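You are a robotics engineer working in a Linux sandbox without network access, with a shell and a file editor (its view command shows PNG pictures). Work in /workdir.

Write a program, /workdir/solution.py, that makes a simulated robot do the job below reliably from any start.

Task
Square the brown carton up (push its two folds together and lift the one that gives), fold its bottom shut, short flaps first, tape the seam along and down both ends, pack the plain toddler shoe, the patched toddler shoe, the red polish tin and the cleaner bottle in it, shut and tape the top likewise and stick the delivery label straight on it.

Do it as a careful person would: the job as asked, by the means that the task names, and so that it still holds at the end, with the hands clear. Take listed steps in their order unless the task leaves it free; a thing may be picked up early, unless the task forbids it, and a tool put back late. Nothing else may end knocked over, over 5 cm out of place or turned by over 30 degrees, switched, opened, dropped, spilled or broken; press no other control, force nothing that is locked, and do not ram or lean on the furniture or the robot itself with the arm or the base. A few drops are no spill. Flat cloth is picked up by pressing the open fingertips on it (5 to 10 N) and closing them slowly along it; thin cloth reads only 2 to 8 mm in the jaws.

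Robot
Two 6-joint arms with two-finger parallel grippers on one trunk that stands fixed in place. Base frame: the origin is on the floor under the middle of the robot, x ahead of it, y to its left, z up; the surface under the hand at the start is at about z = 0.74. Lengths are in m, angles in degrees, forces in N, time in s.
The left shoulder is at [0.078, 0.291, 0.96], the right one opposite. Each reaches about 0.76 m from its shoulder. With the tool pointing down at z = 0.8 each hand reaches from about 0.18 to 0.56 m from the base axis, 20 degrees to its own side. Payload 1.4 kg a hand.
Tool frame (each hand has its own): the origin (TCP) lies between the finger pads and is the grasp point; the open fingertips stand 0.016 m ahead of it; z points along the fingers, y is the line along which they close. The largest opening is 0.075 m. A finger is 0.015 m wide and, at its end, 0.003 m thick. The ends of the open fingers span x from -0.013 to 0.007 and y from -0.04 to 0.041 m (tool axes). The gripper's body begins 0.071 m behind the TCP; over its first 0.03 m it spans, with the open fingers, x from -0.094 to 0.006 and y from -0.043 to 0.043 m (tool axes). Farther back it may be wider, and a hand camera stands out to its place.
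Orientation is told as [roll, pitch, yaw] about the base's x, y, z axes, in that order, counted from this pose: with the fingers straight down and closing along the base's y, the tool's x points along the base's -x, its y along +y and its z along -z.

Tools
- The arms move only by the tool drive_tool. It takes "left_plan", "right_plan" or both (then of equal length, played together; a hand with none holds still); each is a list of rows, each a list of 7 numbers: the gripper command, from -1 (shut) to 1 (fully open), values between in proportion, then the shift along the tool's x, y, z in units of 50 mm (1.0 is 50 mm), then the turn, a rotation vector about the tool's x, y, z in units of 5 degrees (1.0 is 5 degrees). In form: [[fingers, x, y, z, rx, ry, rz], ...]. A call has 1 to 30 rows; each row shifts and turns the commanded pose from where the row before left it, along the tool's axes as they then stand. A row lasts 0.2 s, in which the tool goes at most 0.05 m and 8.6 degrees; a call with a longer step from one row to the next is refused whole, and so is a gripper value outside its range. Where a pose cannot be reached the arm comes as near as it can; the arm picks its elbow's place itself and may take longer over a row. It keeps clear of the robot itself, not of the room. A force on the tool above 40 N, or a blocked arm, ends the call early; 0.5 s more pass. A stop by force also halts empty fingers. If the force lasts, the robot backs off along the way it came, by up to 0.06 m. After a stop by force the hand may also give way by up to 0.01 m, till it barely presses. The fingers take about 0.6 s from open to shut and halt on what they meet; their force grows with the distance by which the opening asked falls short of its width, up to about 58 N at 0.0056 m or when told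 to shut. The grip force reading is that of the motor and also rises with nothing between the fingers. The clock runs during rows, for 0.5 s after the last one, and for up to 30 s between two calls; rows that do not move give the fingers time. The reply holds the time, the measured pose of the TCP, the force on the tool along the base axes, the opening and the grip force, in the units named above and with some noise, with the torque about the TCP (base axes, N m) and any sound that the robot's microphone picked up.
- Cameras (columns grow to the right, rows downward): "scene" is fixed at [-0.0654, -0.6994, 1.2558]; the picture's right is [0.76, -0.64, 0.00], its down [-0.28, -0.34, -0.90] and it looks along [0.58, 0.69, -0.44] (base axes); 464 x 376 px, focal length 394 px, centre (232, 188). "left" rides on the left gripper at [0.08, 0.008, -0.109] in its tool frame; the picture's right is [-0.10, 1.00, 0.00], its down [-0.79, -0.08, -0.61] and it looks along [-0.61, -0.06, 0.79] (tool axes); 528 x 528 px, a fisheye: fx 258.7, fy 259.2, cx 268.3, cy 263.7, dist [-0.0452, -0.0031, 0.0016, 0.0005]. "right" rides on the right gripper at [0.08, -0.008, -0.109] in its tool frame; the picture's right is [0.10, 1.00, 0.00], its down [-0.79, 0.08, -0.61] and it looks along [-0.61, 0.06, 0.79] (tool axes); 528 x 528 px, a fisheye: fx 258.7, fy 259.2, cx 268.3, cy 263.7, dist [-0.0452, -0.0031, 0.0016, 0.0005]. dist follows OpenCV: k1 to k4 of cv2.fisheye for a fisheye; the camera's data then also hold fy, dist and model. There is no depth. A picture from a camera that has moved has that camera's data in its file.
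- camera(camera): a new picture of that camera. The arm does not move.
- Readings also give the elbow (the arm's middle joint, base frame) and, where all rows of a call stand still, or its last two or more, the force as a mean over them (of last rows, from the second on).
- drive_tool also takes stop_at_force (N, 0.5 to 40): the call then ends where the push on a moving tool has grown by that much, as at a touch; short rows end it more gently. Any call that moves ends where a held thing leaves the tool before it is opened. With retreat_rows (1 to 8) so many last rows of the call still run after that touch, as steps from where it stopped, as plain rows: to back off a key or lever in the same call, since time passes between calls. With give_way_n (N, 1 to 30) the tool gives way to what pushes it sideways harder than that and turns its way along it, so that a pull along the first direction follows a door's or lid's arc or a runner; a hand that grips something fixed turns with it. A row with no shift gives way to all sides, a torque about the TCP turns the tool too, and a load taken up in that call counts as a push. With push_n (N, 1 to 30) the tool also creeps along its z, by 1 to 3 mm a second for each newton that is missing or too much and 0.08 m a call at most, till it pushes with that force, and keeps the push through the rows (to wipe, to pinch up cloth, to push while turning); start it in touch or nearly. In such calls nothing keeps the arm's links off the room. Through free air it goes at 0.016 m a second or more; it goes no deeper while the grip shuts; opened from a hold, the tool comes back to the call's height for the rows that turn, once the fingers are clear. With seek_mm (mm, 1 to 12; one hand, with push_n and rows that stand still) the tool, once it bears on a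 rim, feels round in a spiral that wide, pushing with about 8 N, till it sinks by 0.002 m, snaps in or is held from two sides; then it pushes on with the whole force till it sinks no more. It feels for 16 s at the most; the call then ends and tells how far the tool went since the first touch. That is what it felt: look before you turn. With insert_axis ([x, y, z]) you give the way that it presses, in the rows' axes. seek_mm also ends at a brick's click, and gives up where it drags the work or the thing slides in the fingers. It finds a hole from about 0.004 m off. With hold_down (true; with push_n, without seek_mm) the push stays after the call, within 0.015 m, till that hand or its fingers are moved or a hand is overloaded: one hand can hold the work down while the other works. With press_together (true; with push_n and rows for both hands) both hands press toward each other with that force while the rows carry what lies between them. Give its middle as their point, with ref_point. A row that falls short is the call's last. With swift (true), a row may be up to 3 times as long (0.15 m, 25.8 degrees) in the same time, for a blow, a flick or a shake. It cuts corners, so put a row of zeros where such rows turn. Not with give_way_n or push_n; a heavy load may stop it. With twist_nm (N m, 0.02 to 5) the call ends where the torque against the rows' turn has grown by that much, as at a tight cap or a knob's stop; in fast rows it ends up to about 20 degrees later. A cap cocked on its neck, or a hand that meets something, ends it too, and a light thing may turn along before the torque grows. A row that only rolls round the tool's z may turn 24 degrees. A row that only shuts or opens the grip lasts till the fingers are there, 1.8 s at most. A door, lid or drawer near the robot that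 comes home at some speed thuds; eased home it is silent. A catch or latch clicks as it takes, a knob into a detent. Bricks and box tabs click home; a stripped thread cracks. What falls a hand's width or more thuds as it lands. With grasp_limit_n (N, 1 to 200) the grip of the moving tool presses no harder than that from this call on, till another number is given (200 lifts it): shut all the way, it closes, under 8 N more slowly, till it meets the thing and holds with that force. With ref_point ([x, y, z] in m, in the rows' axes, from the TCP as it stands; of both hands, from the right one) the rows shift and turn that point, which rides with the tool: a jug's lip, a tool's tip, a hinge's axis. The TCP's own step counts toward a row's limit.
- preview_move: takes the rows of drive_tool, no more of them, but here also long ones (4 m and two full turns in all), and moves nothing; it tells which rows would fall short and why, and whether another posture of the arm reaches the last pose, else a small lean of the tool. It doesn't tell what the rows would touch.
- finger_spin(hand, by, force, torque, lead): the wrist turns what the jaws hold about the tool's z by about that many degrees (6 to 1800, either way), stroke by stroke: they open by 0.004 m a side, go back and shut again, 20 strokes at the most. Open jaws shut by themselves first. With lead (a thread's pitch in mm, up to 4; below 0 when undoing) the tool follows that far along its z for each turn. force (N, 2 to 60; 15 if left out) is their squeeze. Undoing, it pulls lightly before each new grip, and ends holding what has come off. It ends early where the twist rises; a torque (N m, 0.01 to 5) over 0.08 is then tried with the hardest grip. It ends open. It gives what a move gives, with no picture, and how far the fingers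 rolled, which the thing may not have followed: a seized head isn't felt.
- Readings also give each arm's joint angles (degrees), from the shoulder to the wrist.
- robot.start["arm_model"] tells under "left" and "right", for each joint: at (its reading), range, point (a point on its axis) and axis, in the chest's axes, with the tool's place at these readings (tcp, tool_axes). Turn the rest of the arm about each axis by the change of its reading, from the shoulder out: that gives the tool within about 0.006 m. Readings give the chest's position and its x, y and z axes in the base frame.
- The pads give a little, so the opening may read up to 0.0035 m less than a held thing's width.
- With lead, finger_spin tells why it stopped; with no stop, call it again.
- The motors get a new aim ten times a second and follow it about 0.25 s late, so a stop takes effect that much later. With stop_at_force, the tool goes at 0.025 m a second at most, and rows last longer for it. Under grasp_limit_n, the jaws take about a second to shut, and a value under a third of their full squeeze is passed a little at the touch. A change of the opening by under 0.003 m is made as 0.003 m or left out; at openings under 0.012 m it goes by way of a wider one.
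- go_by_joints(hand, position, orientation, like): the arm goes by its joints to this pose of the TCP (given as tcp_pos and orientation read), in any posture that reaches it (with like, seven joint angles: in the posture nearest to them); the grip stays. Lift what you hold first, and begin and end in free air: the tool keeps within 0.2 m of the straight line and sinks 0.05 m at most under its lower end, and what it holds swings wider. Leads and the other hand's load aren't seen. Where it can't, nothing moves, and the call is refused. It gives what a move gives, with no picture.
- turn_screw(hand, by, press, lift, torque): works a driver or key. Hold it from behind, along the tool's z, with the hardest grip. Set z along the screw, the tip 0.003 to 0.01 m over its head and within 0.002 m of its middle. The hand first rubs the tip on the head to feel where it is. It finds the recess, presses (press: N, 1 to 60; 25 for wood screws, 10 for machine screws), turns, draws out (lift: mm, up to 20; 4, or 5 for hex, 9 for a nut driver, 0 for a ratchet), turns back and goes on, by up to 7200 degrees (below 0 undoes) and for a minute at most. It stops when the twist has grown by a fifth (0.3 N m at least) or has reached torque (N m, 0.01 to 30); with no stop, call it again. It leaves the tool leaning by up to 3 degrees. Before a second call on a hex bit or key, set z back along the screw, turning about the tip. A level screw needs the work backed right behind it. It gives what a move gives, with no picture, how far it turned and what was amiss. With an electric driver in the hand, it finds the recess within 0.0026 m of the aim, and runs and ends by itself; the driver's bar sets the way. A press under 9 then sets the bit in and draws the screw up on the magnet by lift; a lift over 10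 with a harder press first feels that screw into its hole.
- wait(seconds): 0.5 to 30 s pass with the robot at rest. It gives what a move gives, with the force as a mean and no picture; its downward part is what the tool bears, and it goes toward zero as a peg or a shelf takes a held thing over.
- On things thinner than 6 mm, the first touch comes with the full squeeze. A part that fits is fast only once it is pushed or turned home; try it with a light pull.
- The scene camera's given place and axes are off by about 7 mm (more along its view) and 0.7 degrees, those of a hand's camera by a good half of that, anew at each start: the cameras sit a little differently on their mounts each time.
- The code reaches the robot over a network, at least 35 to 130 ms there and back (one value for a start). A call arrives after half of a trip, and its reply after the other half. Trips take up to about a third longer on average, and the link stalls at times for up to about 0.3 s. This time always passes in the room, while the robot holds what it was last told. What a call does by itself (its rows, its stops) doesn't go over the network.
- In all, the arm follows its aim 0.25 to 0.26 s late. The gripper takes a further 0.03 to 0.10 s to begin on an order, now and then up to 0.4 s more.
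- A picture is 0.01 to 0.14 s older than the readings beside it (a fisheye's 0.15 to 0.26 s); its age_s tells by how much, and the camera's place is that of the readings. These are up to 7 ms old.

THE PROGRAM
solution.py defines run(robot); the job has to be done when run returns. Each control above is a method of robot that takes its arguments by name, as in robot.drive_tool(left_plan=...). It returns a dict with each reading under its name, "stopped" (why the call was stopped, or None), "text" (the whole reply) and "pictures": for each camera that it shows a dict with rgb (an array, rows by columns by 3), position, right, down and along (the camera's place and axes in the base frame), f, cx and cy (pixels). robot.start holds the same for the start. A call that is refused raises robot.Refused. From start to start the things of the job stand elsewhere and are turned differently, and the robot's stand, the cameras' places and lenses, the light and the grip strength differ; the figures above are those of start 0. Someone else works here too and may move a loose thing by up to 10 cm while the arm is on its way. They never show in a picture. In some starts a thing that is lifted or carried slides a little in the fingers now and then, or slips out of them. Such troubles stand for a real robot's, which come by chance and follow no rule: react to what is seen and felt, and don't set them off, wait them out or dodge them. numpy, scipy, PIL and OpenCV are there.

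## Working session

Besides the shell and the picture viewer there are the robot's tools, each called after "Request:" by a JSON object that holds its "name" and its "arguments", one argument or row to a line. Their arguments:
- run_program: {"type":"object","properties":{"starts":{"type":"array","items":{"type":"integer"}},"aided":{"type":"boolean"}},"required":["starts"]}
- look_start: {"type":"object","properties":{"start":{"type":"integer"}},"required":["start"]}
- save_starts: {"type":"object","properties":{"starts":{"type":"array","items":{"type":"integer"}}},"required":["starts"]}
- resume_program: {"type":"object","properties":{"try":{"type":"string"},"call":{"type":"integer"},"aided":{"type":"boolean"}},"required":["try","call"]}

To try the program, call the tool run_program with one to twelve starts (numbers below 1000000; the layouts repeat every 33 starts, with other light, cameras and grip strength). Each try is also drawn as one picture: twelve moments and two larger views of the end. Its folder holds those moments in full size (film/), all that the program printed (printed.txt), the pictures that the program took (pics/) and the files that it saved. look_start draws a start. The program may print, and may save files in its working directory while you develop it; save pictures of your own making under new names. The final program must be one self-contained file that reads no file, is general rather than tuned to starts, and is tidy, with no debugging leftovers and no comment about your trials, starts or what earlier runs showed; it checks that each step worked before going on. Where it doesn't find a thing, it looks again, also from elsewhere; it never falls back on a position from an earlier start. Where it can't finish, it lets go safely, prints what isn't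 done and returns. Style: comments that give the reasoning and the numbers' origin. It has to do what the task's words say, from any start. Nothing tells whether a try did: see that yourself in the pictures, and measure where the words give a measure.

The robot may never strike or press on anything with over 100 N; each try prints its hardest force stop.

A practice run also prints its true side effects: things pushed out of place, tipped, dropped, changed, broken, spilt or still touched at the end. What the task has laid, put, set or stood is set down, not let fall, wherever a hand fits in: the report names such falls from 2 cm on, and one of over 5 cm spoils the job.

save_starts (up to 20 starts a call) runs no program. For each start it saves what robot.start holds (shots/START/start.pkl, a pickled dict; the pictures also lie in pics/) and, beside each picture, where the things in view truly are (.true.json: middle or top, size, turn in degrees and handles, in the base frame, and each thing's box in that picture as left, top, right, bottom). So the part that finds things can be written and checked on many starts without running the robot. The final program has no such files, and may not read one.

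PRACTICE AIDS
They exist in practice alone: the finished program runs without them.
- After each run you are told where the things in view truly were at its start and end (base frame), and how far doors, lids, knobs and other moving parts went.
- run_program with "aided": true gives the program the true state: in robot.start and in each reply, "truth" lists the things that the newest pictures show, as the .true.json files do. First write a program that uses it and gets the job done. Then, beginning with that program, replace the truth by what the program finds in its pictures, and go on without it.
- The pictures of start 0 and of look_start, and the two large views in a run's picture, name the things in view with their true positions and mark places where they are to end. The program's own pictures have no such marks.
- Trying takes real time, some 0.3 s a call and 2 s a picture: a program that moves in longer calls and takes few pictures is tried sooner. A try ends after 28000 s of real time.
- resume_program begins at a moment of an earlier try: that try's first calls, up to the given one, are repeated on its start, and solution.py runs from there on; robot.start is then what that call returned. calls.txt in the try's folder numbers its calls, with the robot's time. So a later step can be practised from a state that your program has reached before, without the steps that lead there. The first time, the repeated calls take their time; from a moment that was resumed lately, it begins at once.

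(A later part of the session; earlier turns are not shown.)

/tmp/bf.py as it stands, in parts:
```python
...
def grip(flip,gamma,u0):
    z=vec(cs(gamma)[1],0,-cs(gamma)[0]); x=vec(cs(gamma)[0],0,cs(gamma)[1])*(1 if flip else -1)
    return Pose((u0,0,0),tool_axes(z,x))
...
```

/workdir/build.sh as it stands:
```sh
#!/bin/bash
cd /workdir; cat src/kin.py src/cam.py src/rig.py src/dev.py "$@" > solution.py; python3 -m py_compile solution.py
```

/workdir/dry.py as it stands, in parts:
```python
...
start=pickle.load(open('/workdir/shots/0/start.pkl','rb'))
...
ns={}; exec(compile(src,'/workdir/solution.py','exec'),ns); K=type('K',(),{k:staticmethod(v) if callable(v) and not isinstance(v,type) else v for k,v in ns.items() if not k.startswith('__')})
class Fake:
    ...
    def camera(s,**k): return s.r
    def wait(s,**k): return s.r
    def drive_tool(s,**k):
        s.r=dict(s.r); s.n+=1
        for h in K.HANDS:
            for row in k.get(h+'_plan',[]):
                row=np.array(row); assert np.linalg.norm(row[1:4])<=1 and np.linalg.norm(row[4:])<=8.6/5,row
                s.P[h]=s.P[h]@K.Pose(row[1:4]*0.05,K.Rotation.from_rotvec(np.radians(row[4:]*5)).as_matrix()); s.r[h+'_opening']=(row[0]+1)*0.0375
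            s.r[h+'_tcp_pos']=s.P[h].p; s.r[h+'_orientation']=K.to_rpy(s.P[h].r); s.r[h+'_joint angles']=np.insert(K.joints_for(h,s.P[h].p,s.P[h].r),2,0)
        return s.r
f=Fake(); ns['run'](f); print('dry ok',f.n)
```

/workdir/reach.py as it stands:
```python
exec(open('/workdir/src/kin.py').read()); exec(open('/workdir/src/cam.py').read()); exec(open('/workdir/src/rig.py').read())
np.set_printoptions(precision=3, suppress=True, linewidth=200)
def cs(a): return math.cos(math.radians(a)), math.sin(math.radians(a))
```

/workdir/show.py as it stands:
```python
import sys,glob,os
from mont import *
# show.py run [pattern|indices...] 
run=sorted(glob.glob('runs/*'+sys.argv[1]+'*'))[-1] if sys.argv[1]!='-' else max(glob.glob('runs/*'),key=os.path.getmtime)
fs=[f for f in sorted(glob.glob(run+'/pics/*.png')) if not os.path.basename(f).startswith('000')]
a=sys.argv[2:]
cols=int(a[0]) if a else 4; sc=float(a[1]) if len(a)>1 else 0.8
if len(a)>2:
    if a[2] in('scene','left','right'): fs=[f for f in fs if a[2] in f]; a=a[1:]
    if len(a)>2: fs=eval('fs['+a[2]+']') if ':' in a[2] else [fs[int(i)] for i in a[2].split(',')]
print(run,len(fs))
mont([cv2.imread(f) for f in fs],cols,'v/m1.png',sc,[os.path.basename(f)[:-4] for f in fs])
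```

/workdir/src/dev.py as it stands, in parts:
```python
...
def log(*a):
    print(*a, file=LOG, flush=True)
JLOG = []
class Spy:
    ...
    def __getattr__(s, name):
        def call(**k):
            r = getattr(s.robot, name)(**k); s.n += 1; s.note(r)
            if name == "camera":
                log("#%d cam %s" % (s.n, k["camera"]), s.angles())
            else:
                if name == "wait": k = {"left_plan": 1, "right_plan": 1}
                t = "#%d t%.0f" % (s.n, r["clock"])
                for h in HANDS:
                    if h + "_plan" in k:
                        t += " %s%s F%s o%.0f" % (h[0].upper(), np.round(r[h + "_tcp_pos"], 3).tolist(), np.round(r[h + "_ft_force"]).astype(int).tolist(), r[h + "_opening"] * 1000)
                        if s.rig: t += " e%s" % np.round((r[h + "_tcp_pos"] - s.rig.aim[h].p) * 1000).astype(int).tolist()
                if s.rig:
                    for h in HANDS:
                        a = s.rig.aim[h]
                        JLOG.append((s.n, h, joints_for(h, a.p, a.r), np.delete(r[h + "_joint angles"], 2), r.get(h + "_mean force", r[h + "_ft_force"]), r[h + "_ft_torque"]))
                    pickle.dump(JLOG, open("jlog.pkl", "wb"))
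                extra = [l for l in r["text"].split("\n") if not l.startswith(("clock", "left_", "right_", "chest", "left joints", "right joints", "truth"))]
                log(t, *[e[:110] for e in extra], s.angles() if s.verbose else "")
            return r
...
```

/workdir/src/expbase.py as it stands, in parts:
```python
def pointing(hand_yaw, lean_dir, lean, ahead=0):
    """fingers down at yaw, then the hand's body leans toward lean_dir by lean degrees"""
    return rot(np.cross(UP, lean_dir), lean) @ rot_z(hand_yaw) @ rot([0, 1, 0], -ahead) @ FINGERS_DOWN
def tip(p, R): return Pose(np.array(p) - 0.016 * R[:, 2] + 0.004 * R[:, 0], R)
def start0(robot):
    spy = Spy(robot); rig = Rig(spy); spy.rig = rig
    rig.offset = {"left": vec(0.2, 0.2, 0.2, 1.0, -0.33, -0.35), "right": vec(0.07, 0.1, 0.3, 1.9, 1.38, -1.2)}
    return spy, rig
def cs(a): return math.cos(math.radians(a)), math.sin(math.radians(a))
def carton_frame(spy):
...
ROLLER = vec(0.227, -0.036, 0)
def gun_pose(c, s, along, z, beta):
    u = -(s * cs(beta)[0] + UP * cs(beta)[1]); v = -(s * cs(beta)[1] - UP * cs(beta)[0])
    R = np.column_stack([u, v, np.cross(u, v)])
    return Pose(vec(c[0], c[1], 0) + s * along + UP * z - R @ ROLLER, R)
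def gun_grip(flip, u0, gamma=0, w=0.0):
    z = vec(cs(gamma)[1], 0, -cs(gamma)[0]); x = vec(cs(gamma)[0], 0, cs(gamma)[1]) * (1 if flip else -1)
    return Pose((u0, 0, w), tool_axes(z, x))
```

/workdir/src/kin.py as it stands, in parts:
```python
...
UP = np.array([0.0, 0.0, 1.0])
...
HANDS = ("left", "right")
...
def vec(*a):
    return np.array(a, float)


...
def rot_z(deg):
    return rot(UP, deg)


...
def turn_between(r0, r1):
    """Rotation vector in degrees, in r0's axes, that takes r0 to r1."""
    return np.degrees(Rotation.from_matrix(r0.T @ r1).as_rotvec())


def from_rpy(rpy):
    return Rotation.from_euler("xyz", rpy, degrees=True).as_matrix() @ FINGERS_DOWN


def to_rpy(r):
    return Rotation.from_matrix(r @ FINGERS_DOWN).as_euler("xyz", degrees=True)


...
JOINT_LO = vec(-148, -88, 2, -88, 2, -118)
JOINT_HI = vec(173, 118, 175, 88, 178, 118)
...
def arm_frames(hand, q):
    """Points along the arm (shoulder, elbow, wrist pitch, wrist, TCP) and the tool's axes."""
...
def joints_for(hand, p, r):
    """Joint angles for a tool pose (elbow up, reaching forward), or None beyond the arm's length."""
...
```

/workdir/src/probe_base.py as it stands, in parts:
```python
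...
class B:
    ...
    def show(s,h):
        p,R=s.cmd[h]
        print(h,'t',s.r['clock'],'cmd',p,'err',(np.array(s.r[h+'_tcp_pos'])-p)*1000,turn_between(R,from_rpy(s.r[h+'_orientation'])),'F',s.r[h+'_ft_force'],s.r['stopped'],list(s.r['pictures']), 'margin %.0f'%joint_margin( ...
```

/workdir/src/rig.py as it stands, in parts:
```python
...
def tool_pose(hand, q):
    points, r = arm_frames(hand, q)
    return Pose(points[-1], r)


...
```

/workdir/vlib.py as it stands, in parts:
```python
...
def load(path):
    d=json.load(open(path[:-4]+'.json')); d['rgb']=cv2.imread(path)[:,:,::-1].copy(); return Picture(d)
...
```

View /workdir/v/m1.png

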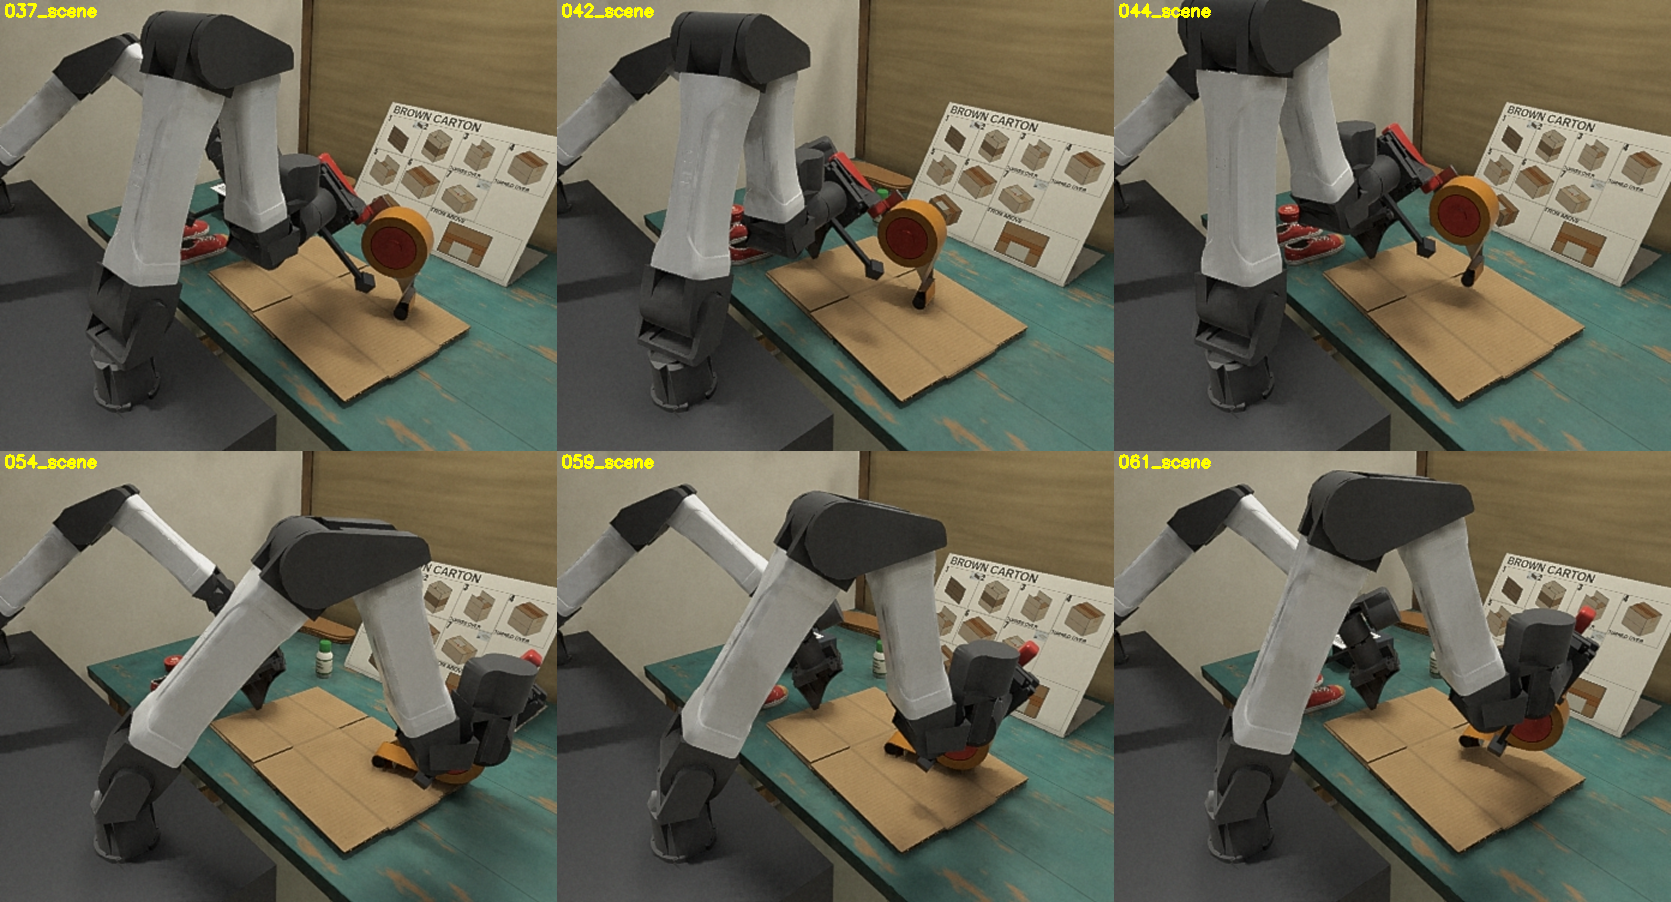

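```bash
cd /workdir; python3 - <<'E'
import pickle,numpy as np
np.set_printoptions(precision=1,suppress=True,linewidth=200)
for n,h,qa,qr,F,T in pickle.load(open('runs/019_start0/jlog.pkl','rb')):
    if h=='right': print(n,np.array(qr),qa-qr,np.array(F),np.array(T)*10)
E
```

```text
1 [ -9.4  -1.3 143.7 -54.6  58.7  -9.1] [ 0.1  0.1 -1.2  0.9  0.7  0.3] [ 0.4 -0.6 -7.8] [ 1.3 -0.2  0.1]
2 [  5.8   1.4 153.1 -65.6  73.8 -39.2] [ 0.2 -1.7 -0.5  1.   0.9  0.4] [-0.4  0.2  0.7] [2.8 1.9 0.1]
3 [  5.8  16.2 154.8 -83.1  74.5 -39.1] [ 0.4 -2.   0.8 -0.2  1.1  0.7] [-1.5 -0.  -3.4] [2.4 1.3 0.5]
4 [  5.8  16.2 154.7 -83.1  74.5 -39.1] [ 0.6 -2.4  2.2 -1.4  1.2  1. ] [ 0.2  0.3 -3.2] [ 2.4  1.1 -0.1]
5 [  5.6  17.1 154.5 -83.6  74.3 -39.1] [ 0.3  1.8  0.4 -2.3  0.3  0. ] [-0.9  0.6 -7.9] [ 2.   0.2 -0.1]
6 [  5.8  19.6 154.4 -84.6  74.7 -39.5] [ 0.1  0.7  0.5  0.3 -0.1  0.4] [-2.   0.   0.7] [ 1.1  1.1 -0.3]
7 [  5.6  20.6 154.4 -85.4  74.4 -40.6] [0.3 1.  0.6 2.7 0.2 1.5] [-1.1  0.7  2. ] [ 0.1  0.9 -0.3]
8 [  5.7  22.  154.1 -86.5  74.4 -42.2] [0.2 1.  0.9 5.4 0.2 3.1] [-0.8  0.2  1.5] [-2.  -1.6  0.3]
10 [  9.7  22.2 154.8 -86.9  79.2 -43.2] [ 0.5  0.5  1.1  5.2 -0.2  4.1] [ 0.7 -1.2  3.7] [-3.1 -1.4  0.1]
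11 [ 16.7  22.1 155.9 -87.6  86.2 -44.2] [ 0.3  0.3  0.8  5.4 -0.4  5.1] [ 0.8 -0.7  0.1] [-3.  -1.9  0.5]
12 [ 23.6  23.  155.7 -88.   93.3 -45. ] [ 0.2 -0.6  0.9  5.9 -0.7  5.9] [-0.7 -1.5  3.6] [-3.6 -1.3  0. ]
14 [ 24.2   9.7 155.7 -78.   92.9 -40.7] [-0.4 -1.1 -0.2  1.8 -0.3  1.6] [-0.1 -0.5 -7.7] [2.4 0.2 0.4]
16 [-31.9  25.2 118.1 -60.6  37.2  28.3] [ 0.1  2.1 -1.   3.9 -0.3 -2.1] [-4.7  2.5 -3.8] [-1.2 -0.4 -0.4]
17 [-31.7  36.4 118.  -66.5  36.8  26.9] [ 0.   2.   0.2  2.7 -0.2 -2.8] [-3.7  1.8 -2.1] [0.1 0.1 0.5]
18 [-31.8  36.4 118.9 -67.3  36.9  26.4] [-0.   1.9  0.4  2.3 -0.2 -3. ] [ 2.1 -1.4 -4.1] [-0.2  0.8 -0.3]
19 [-31.8  37.6 119.  -68.6  37.   26.4] [-0.   2.1  0.4  2.  -0.3 -3. ] [-2.5  1.6 -1.4] [-0.3  0.9  0.1]
20 [-31.8  38.5 119.  -68.2  37.   26.6] [-0.   1.9  0.4  3.9 -0.3 -3.2] [-2.6  1.7 -0.4] [ 0.5 -0.2  0.3]
21 [-31.6  38.8 119.1 -67.1  37.4  27.9] [-0.2  2.4  0.3  5.1 -0.7 -4.5] [-0.2 -0.9  1.8] [3.4 0.5 0.2]
22 [-31.7  39.6 119.  -65.9  37.2  30.1] [-0.1  2.3  0.4  6.1 -0.5 -6.7] [-1.3  0.8  2.5] [5.7 0.8 0. ]
24 [-30.   37.9 123.  -67.2  38.7  31. ] [-0.   2.1  0.7  5.1 -0.2 -7.6] [ 2.7 -2.7 -0.2] [7.1 2.5 0.9]
25 [-27.1  35.1 128.9 -70.5  41.6  31. ] [ 0.1  2.2  0.7  5.1 -0.  -7.6] [ 2.7 -2.9  1.4] [9.1 3.2 0.3]
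26 [-23.7  32.6 134.2 -73.5  44.7  31. ] [ 0.1  2.3  0.9  5.   0.2 -7.6] [ 2.  -2.4  2.2] [8.9 2.8 0.6]
28 [-23.7  24.3 134.6 -69.8  45.2  24.3] [ 0.1  1.8 -0.   1.6 -0.3 -0.9] [ 1.3 -0.3 -7.6] [-0.2 -0.6 -0.3]
```

```bash
cd /workdir; cat > fitk.py <<'E'
exec(open('/workdir/reach.py').read())
import pickle,sys
def jac(h,q):
    T=tool_pose(h,q); J=np.zeros((6,6))
    for i in range(6):
        d=np.zeros(6); d[i]=1e-3; U=tool_pose(h,q+d)
        J[:3,i]=(U.p-T.p)/math.radians(1e-3); J[3:,i]=T.r@turn_between(T.r,U.r)/1e-3
    return J
for f in sys.argv[1:]:
  L=pickle.load(open(f,'rb'))
  for hand in HANDS:
    D=[];Tq=[]
    for n,h,qa,qr,F,T in L:
        if h==hand and qa is not None: D.append(np.radians(qr-qa)); Tq.append(jac(h,np.array(qr)).T@np.r_[F,T])
    D=np.array(D);Tq=np.array(Tq)
    for i in range(6):
        if np.ptp(D[:,i])<1e-3: continue
        k,b=np.polyfit(D[:,i],Tq[:,i],1); print(hand,i+1,'k %.1f b %.2f rms %.2f range %.1f deg'%(k,b,np.std(Tq[:,i]-k*D[:,i]-b),np.degrees(np.ptp(D[:,i]))))
E
python3 - <<'E'
import pickle
L=pickle.load(open('/workdir/runs/019_start0/jlog.pkl','rb'))
pickle.dump([l for l in L if l[0]>=6 and l[0]<=14],open('/tmp/a.pkl','wb'))
pickle.dump([l for l in L if l[0]>=16],open('/tmp/b.pkl','wb'))
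E
python3 fitk.py /tmp/a.pkl /tmp/b.pkl
```

```text
left 4 k 19.7 b 0.28 rms 0.05 range 0.1 deg
left 5 k -23.4 b 0.04 rms 0.02 range 0.1 deg
right 1 k 20.7 b -0.08 rms 0.31 range 0.9 deg
right 2 k 64.9 b 0.03 rms 1.16 range 2.1 deg
right 3 k 172.9 b 1.93 rms 0.24 range 1.3 deg
right 4 k 14.1 b 0.79 rms 0.68 range 5.6 deg
right 5 k 20.2 b -0.01 rms 0.07 range 0.9 deg
right 6 k 8.8 b 0.32 rms 0.17 range 5.5 deg
left 1 k -33.4 b 0.15 rms 0.06 range 0.1 deg
left 2 k 232.6 b -10.37 rms 0.11 range 0.1 deg
left 3 k -40.6 b -4.89 rms 0.18 range 0.3 deg
left 4 k 70.2 b -0.29 rms 0.06 range 0.2 deg
left 5 k 8.1 b -0.02 rms 0.03 range 0.2 deg
left 6 k 1.4 b 0.04 rms 0.01 range 0.1 deg
right 1 k 48.1 b -0.17 rms 0.61 range 0.3 deg
right 2 k 327.0 b 12.64 rms 0.57 range 0.5 deg
right 3 k 99.1 b 1.15 rms 0.64 range 1.9 deg
right 4 k 10.3 b 1.10 rms 0.23 range 4.5 deg
right 5 k -50.7 b 0.16 rms 0.42 range 0.9 deg
right 6 k 8.8 b -0.39 rms 0.10 range 6.7 deg
```

```bash
cd /workdir; cat > src/rig.py <<'E'


class Trouble(Exception):
    """A step did not work out."""


class Pose:
    """A place and axes in the base frame; for a hand also the force that it is to press with there."""

    def __init__(self, p, r=np.eye(3), push=(0, 0, 0)):
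        self.p, self.r, self.push = np.array(p, float), np.array(r, float), np.array(push, float)

    def __matmul__(self, other):
        return Pose(self.at(other.p), self.r @ other.r, self.push)

    def at(self, local):
        return np.asarray(local, float) @ self.r.T + self.p

    def local(self, points):
        return (np.asarray(points, float) - self.p) @ self.r

    def inverse(self):
        return Pose(-self.r.T @ self.p, self.r.T)

    def shifted(self, by):
        return Pose(self.p + by, self.r, self.push)

    def pressing(self, push):
        return Pose(self.p, self.r, push)

    def toward(self, other, share):
        turn = Rotation.from_rotvec(np.radians(turn_between(self.r, other.r)) * share).as_matrix()
        return Pose(self.p + (other.p - self.p) * share, self.r @ turn, self.push + (other.push - self.push) * share)


def tool_pose(hand, q):
    points, r = arm_frames(hand, q)
    return Pose(points[-1], r)


def give_under(hand, q, point, force):
    """Degrees by which each joint yields to a force on a point (tool frame) of the hand."""
    here = tool_pose(hand, q).at(point)
    levers = [(tool_pose(hand, q + 0.01 * step).at(point) - here) / math.radians(0.01) for step in np.eye(6)]
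    return np.degrees(np.array(levers) @ force / JOINT_STIFFNESS)


JOINT_STIFFNESS = vec(80, 80, 80, 10, 10, 10)  # N m / rad: torque readings over the joints' lag
FINGERTIP = vec(-0.004, 0, 0.016)


class Rig:
    """Moves the hands through true poses: the joints' offsets and their give are taken out on the way."""

    def __init__(self, robot):
        self.robot = robot
        self.reply = robot.start
        self.offset = {h: np.zeros(6) for h in HANDS}
        self.trim = {h: np.zeros(6) for h in HANDS}
        self.aim = {h: self.read_pose(h) for h in HANDS}
        self.goal = dict(self.aim)
        self.grip = {h: 1.0 for h in HANDS}
        self.load = {h: (0.0, FINGERTIP) for h in HANDS}  # the weight in the hand, and its middle
        self.point = {h: FINGERTIP for h in HANDS}  # where a push is applied

    def read_pose(self, hand):
        return Pose(self.reply[hand + "_tcp_pos"], from_rpy(self.reply[hand + "_orientation"]))

    def joints(self, hand):
        """The joint readings; the pose reading has more digits, so it is used where it can be."""
        read = self.read_pose(hand)
        q = joints_for(hand, read.p, read.r)
        return np.delete(self.reply[hand + "_joint angles"], 2) if q is None else q

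    def pose(self, hand):
        """Where the hand truly is."""
        return tool_pose(hand, self.joints(hand) + self.offset[hand])

    def force(self, hand):
        return np.array(self.reply.get(hand + "_mean force", self.reply[hand + "_ft_force"]), float)

    def opening(self, hand):
        return self.reply[hand + "_opening"]

    def _command(self, hand, goal):
        q = joints_for(hand, goal.p, goal.r)
        if q is not None:
            weight, middle = self.load[hand]
            lead = self.trim[hand] - self.offset[hand]
            if weight:
                lead = lead + give_under(hand, q, middle, weight * UP)
            if goal.push.any():
                lead = lead + give_under(hand, q, self.point[hand], goal.push)
            q = q + lead
        if q is None or np.any(q < JOINT_LO + 0.3) or np.any(q > JOINT_HI - 0.3):
            raise Trouble(f"the {hand} hand cannot reach {np.round(goal.p, 3)} {q}")
        return tool_pose(hand, q)

    def move(self, speed=0.15, spin=35.0, rest=0, **named):
        """Drive one hand or both through lists of poses, in step; other names go to drive_tool.

        Returns why the move was stopped, or None.
        """
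        paths = {h: named.pop(h) for h in HANDS if h in named}
        paths = {h: [self.goal[h]] + ([p] if isinstance(p, Pose) else list(p)) for h, p in paths.items()}
        legs = max(len(p) for p in paths.values()) - 1
        for path in paths.values():
            path += [path[-1]] * (legs + 1 - len(path))
        seconds = [max(max(np.linalg.norm(p[i + 1].p - p[i].p) / speed,
                           np.linalg.norm(turn_between(p[i].r, p[i + 1].r)) / spin,
                           np.linalg.norm(p[i + 1].push - p[i].push) / 10.0) for p in paths.values()) + 1e-6
                   for i in range(legs)]
        clock = np.concatenate([[0], np.cumsum(seconds)])
        places = np.interp(np.linspace(0, clock[-1], int(clock[-1] / 0.2) + 2)[1:], clock, np.arange(legs + 1))
        legs_at = np.minimum(places.astype(int), legs - 1)
        aims = {h: [self._command(h, path[i].toward(path[i + 1], s - i)) for i, s in zip(legs_at, places)]
                for h, path in paths.items()}
        for h, path in paths.items():
            aims[h] += [aims[h][-1]] * rest
            self.goal[h] = path[-1]
        return self._play(aims, named)

    def _play(self, aims, options):
        # A row may go 50 mm and 8.6 degrees; longer ones are split, for both hands alike.
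        rows = {h: [] for h in aims}
        for i in range(len(next(iter(aims.values())))):
            pairs = {h: (steps[i - 1] if i else self.aim[h], steps[i]) for h, steps in aims.items()}
            parts = 1 + int(max(max(np.linalg.norm(b.p - a.p) / 0.049, np.linalg.norm(turn_between(a.r, b.r)) / 8.4)
                                for a, b in pairs.values()))
            for h, (a, b) in pairs.items():
                rows[h] += [a.toward(b, (k + 1) / parts) for k in range(parts)]
        for first in range(0, len(next(iter(rows.values()))), 30):
            plans = {}
            for h, steps in rows.items():
                plans[h + "_plan"] = []
                for step in steps[first:first + 30]:
                    was = self.aim[h]
                    plans[h + "_plan"].append([self.grip[h], *(was.local(step.p) / 0.05).tolist(),
                                               *(turn_between(was.r, step.r) / 5).tolist()])
                    self.aim[h] = step
            self.reply = self.robot.drive_tool(**plans, **options)
            why = self.reply["stopped"] or ("fell short" if "short" in self.reply["text"] else None)
            if why:
                # The controller has taken the place that it got to as its new aim.
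                for h in aims:
                    self.aim[h], self.goal[h] = self.read_pose(h), self.pose(h)
                return why
        return None

    def swing(self, **goals):
        """Free travel, straight in joint space, so that no joint passes its stop on the way."""
        paths = {}
        for h, goal in goals.items():
            self.trim[h] = np.zeros(6)
            now = self.goal[h]
            q0, q1 = joints_for(h, now.p, now.r), joints_for(h, goal.p, goal.r)
            if q1 is None:
                raise Trouble(f"the {h} hand cannot reach {np.round(goal.p, 3)}")
            paths[h] = [tool_pose(h, q0 + (q1 - q0) * s) for s in np.linspace(0, 1, 13)[1:]]
        return self.move(speed=0.21, spin=38.0, **paths)

    def settle(self, *hands, times=2):
        """In free air: lead the joints by what friction and sag have left them short of the goal."""
        for _ in range(times):
            for h in hands:
                miss = joints_for(h, self.goal[h].p, self.goal[h].r) - self.joints(h) - self.offset[h]
                self.trim[h] = np.clip(self.trim[h] + 0.8 * miss, -4, 4)
            self.move(**{h: self.goal[h] for h in hands})

    def fingers(self, rows=3, **named):
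        """Set the openings (in m; 0 shuts) of one hand or both."""
        aims = {}
        for h in HANDS:
            if h in named:
                self.grip[h] = float(np.clip(named.pop(h) / 0.0375 - 1, -1, 1))
                aims[h] = [self.aim[h]] * rows
        return self._play(aims, named)
E
python3 - <<'E'
s=open('/workdir/src/dev.py').read()
s=s.replace('''                    pickle.dump(JLOG, open("jlog.pkl", "wb"))''','''                    pickle.dump(JLOG, open("jlog.pkl", "wb"))
                    STATES[s.n] = pickle.dumps(flat({k: v for k, v in s.rig.__dict__.items() if k not in ("robot", "reply")}))
                    pickle.dump(STATES, open("states.pkl", "wb"))''')
s=s.replace('JLOG = []','''JLOG = []; STATES = {}
def flat(x):
    if isinstance(x, Pose): return ("__pose", x.p, x.r, x.push)
    if isinstance(x, dict): return {k: flat(v) for k, v in x.items()}
    if isinstance(x, list): return [flat(v) for v in x]
    return x
def unflat(x):
    if isinstance(x, tuple) and len(x) == 4 and isinstance(x[0], str) and x[0] == "__pose": return Pose(*x[1:])
    if isinstance(x, dict): return {k: unflat(v) for k, v in x.items()}
    if isinstance(x, list): return [unflat(v) for v in x]
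    return x''')
open('/workdir/src/dev.py','w').write(s)
s=open('/workdir/src/expbase.py').read()
s=s.replace('''    return spy, rig
''','''    rig.goal = {h: rig.pose(h) for h in HANDS}
    if RESUME:
        spy.n = RESUME[0]; rig.__dict__.update(unflat(pickle.loads(RESUME[1])))
    return spy, rig
def run(robot):
    try: exp(*start0(robot))
    except Trouble as t: log("TROUBLE", t)
''')
open('/workdir/src/expbase.py','w').write(s)
E
cat > go.py <<'E'
# go.py [run call]: build the experiment (optionally resuming) and dry-run it
import sys,glob,pickle,subprocess
R=None
if len(sys.argv)>1:
    run=glob.glob('runs/'+sys.argv[1]+'*')[0]; n=int(sys.argv[2]); S=pickle.load(open(run+'/states.pkl','rb'))
    R=(n,S[max(k for k in S if k<=n)])
open('src/resume.py','w').write('RESUME = %r\n'%(R,))
subprocess.run('./build.sh src/resume.py src/expbase.py src/exp.py; python3 dry.py; grep TROUBLE /tmp/dry/log.txt',shell=True)
E
cat > last.sh <<'E'
#!/bin/bash
cd /workdir; d=$(ls -td runs/* | head -1); echo $d; cut -c1-${W:-200} $d/log.txt | ${F:-cat}; [ -n "$1" ] && python3 show.py - "$@"
E
chmod +x last.sh
python3 - <<'E'
s=open('/workdir/dry.py').read()
s=s.replace("f=Fake(); ns","""if ns.get('RESUME'):
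    st=ns['unflat'](pickle.loads(ns['RESUME'][1]))
    for h in K.HANDS: start[h+'_tcp_pos']=st['aim'][h].p; start[h+'_orientation']=K.to_rpy(st['aim'][h].r)
f=Fake(); ns""")
open('/workdir/dry.py','w').write(s)
E
cat > src/exp.py <<'E'
def exp(spy, rig):
    G = Pose((0.38, -0.574, 0.769), rot_z(10)); g = gun_grip(0, 0.0, w=0.002)
    rig.fingers(right=0.06, left=0)
    rig.swing(right=(G @ g).shifted(0.08 * UP)); rig.move(speed=0.08, right=G @ g); rig.fingers(right=0)
    G2 = Pose((0.385, -0.61, 0.769), rot_z(35))
    rig.move(speed=0.08, right=[(G @ g).shifted(0.025 * UP), (G2 @ g).shifted(0.025 * UP), (G2 @ g).shifted(0.001 * UP)])
    rig.fingers(right=0.06); rig.move(right=(G2 @ g).shifted(0.1 * UP))
    G2 = Pose((0.389, -0.611, 0.769), rot_z(35)); g = gun_grip(1, 0.035, w=0.0)
    rig.swing(right=(G2 @ g).shifted(0.1 * UP)); rig.move(speed=0.08, right=G2 @ g); rig.fingers(right=0)
    rig.load["right"] = (4.5, g.local([0.11, 0.015, 0])); rig.point["right"] = g.local(ROLLER)
    rig.move(speed=0.1, right=(G2 @ g).shifted(0.13 * UP))
    c = vec(0.52, -0.25, 0); s = vec(*cs(105), 0)
    rig.swing(right=gun_pose(c, s, -0.1, 0.86, 80) @ g)
    R = pointing(-40, s, 0, 25)
    rig.swing(left=tip((0.45, -0.035, 0.82), R)); rig.move(speed=0.05, left=[tip((0.45, -0.035, 0.752), R), tip((0.45, -0.035, 0.752), R).pressing(-15 * UP)])
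    for beta, N in ((80, 18), (100, 12)):
        rig.move(right=gun_pose(c, s, -0.1, 0.79, beta) @ g, rest=2)
        spy.camera(camera="scene"); log(spy.now.get("red tape gun"), (rig.pose("right") @ g.inverse()).at([0.0935, 0.017, 0]))
        T = lambda al, N: (gun_pose(c, s, al, 0.7565, beta) @ g).pressing(-N * UP)
        for n in (0, N / 3, N * 2 / 3, N):
            rig.move(speed=0.03, right=T(-0.1, n), rest=2)
        spy.wait(seconds=2)
        spy.camera(camera="scene"); log(spy.now.get("red tape gun"))
        for al in (-0.08, -0.05, -0.02):
            rig.move(speed=0.03, right=T(al, N), rest=2)
        spy.camera(camera="scene")
        rig.move(speed=0.05, right=[T(-0.02, 0), T(-0.02, 0).shifted(0.04 * UP)], rest=2)
        spy.camera(camera="scene")
E
python3 go.py
```

```text
dry ok 32
```

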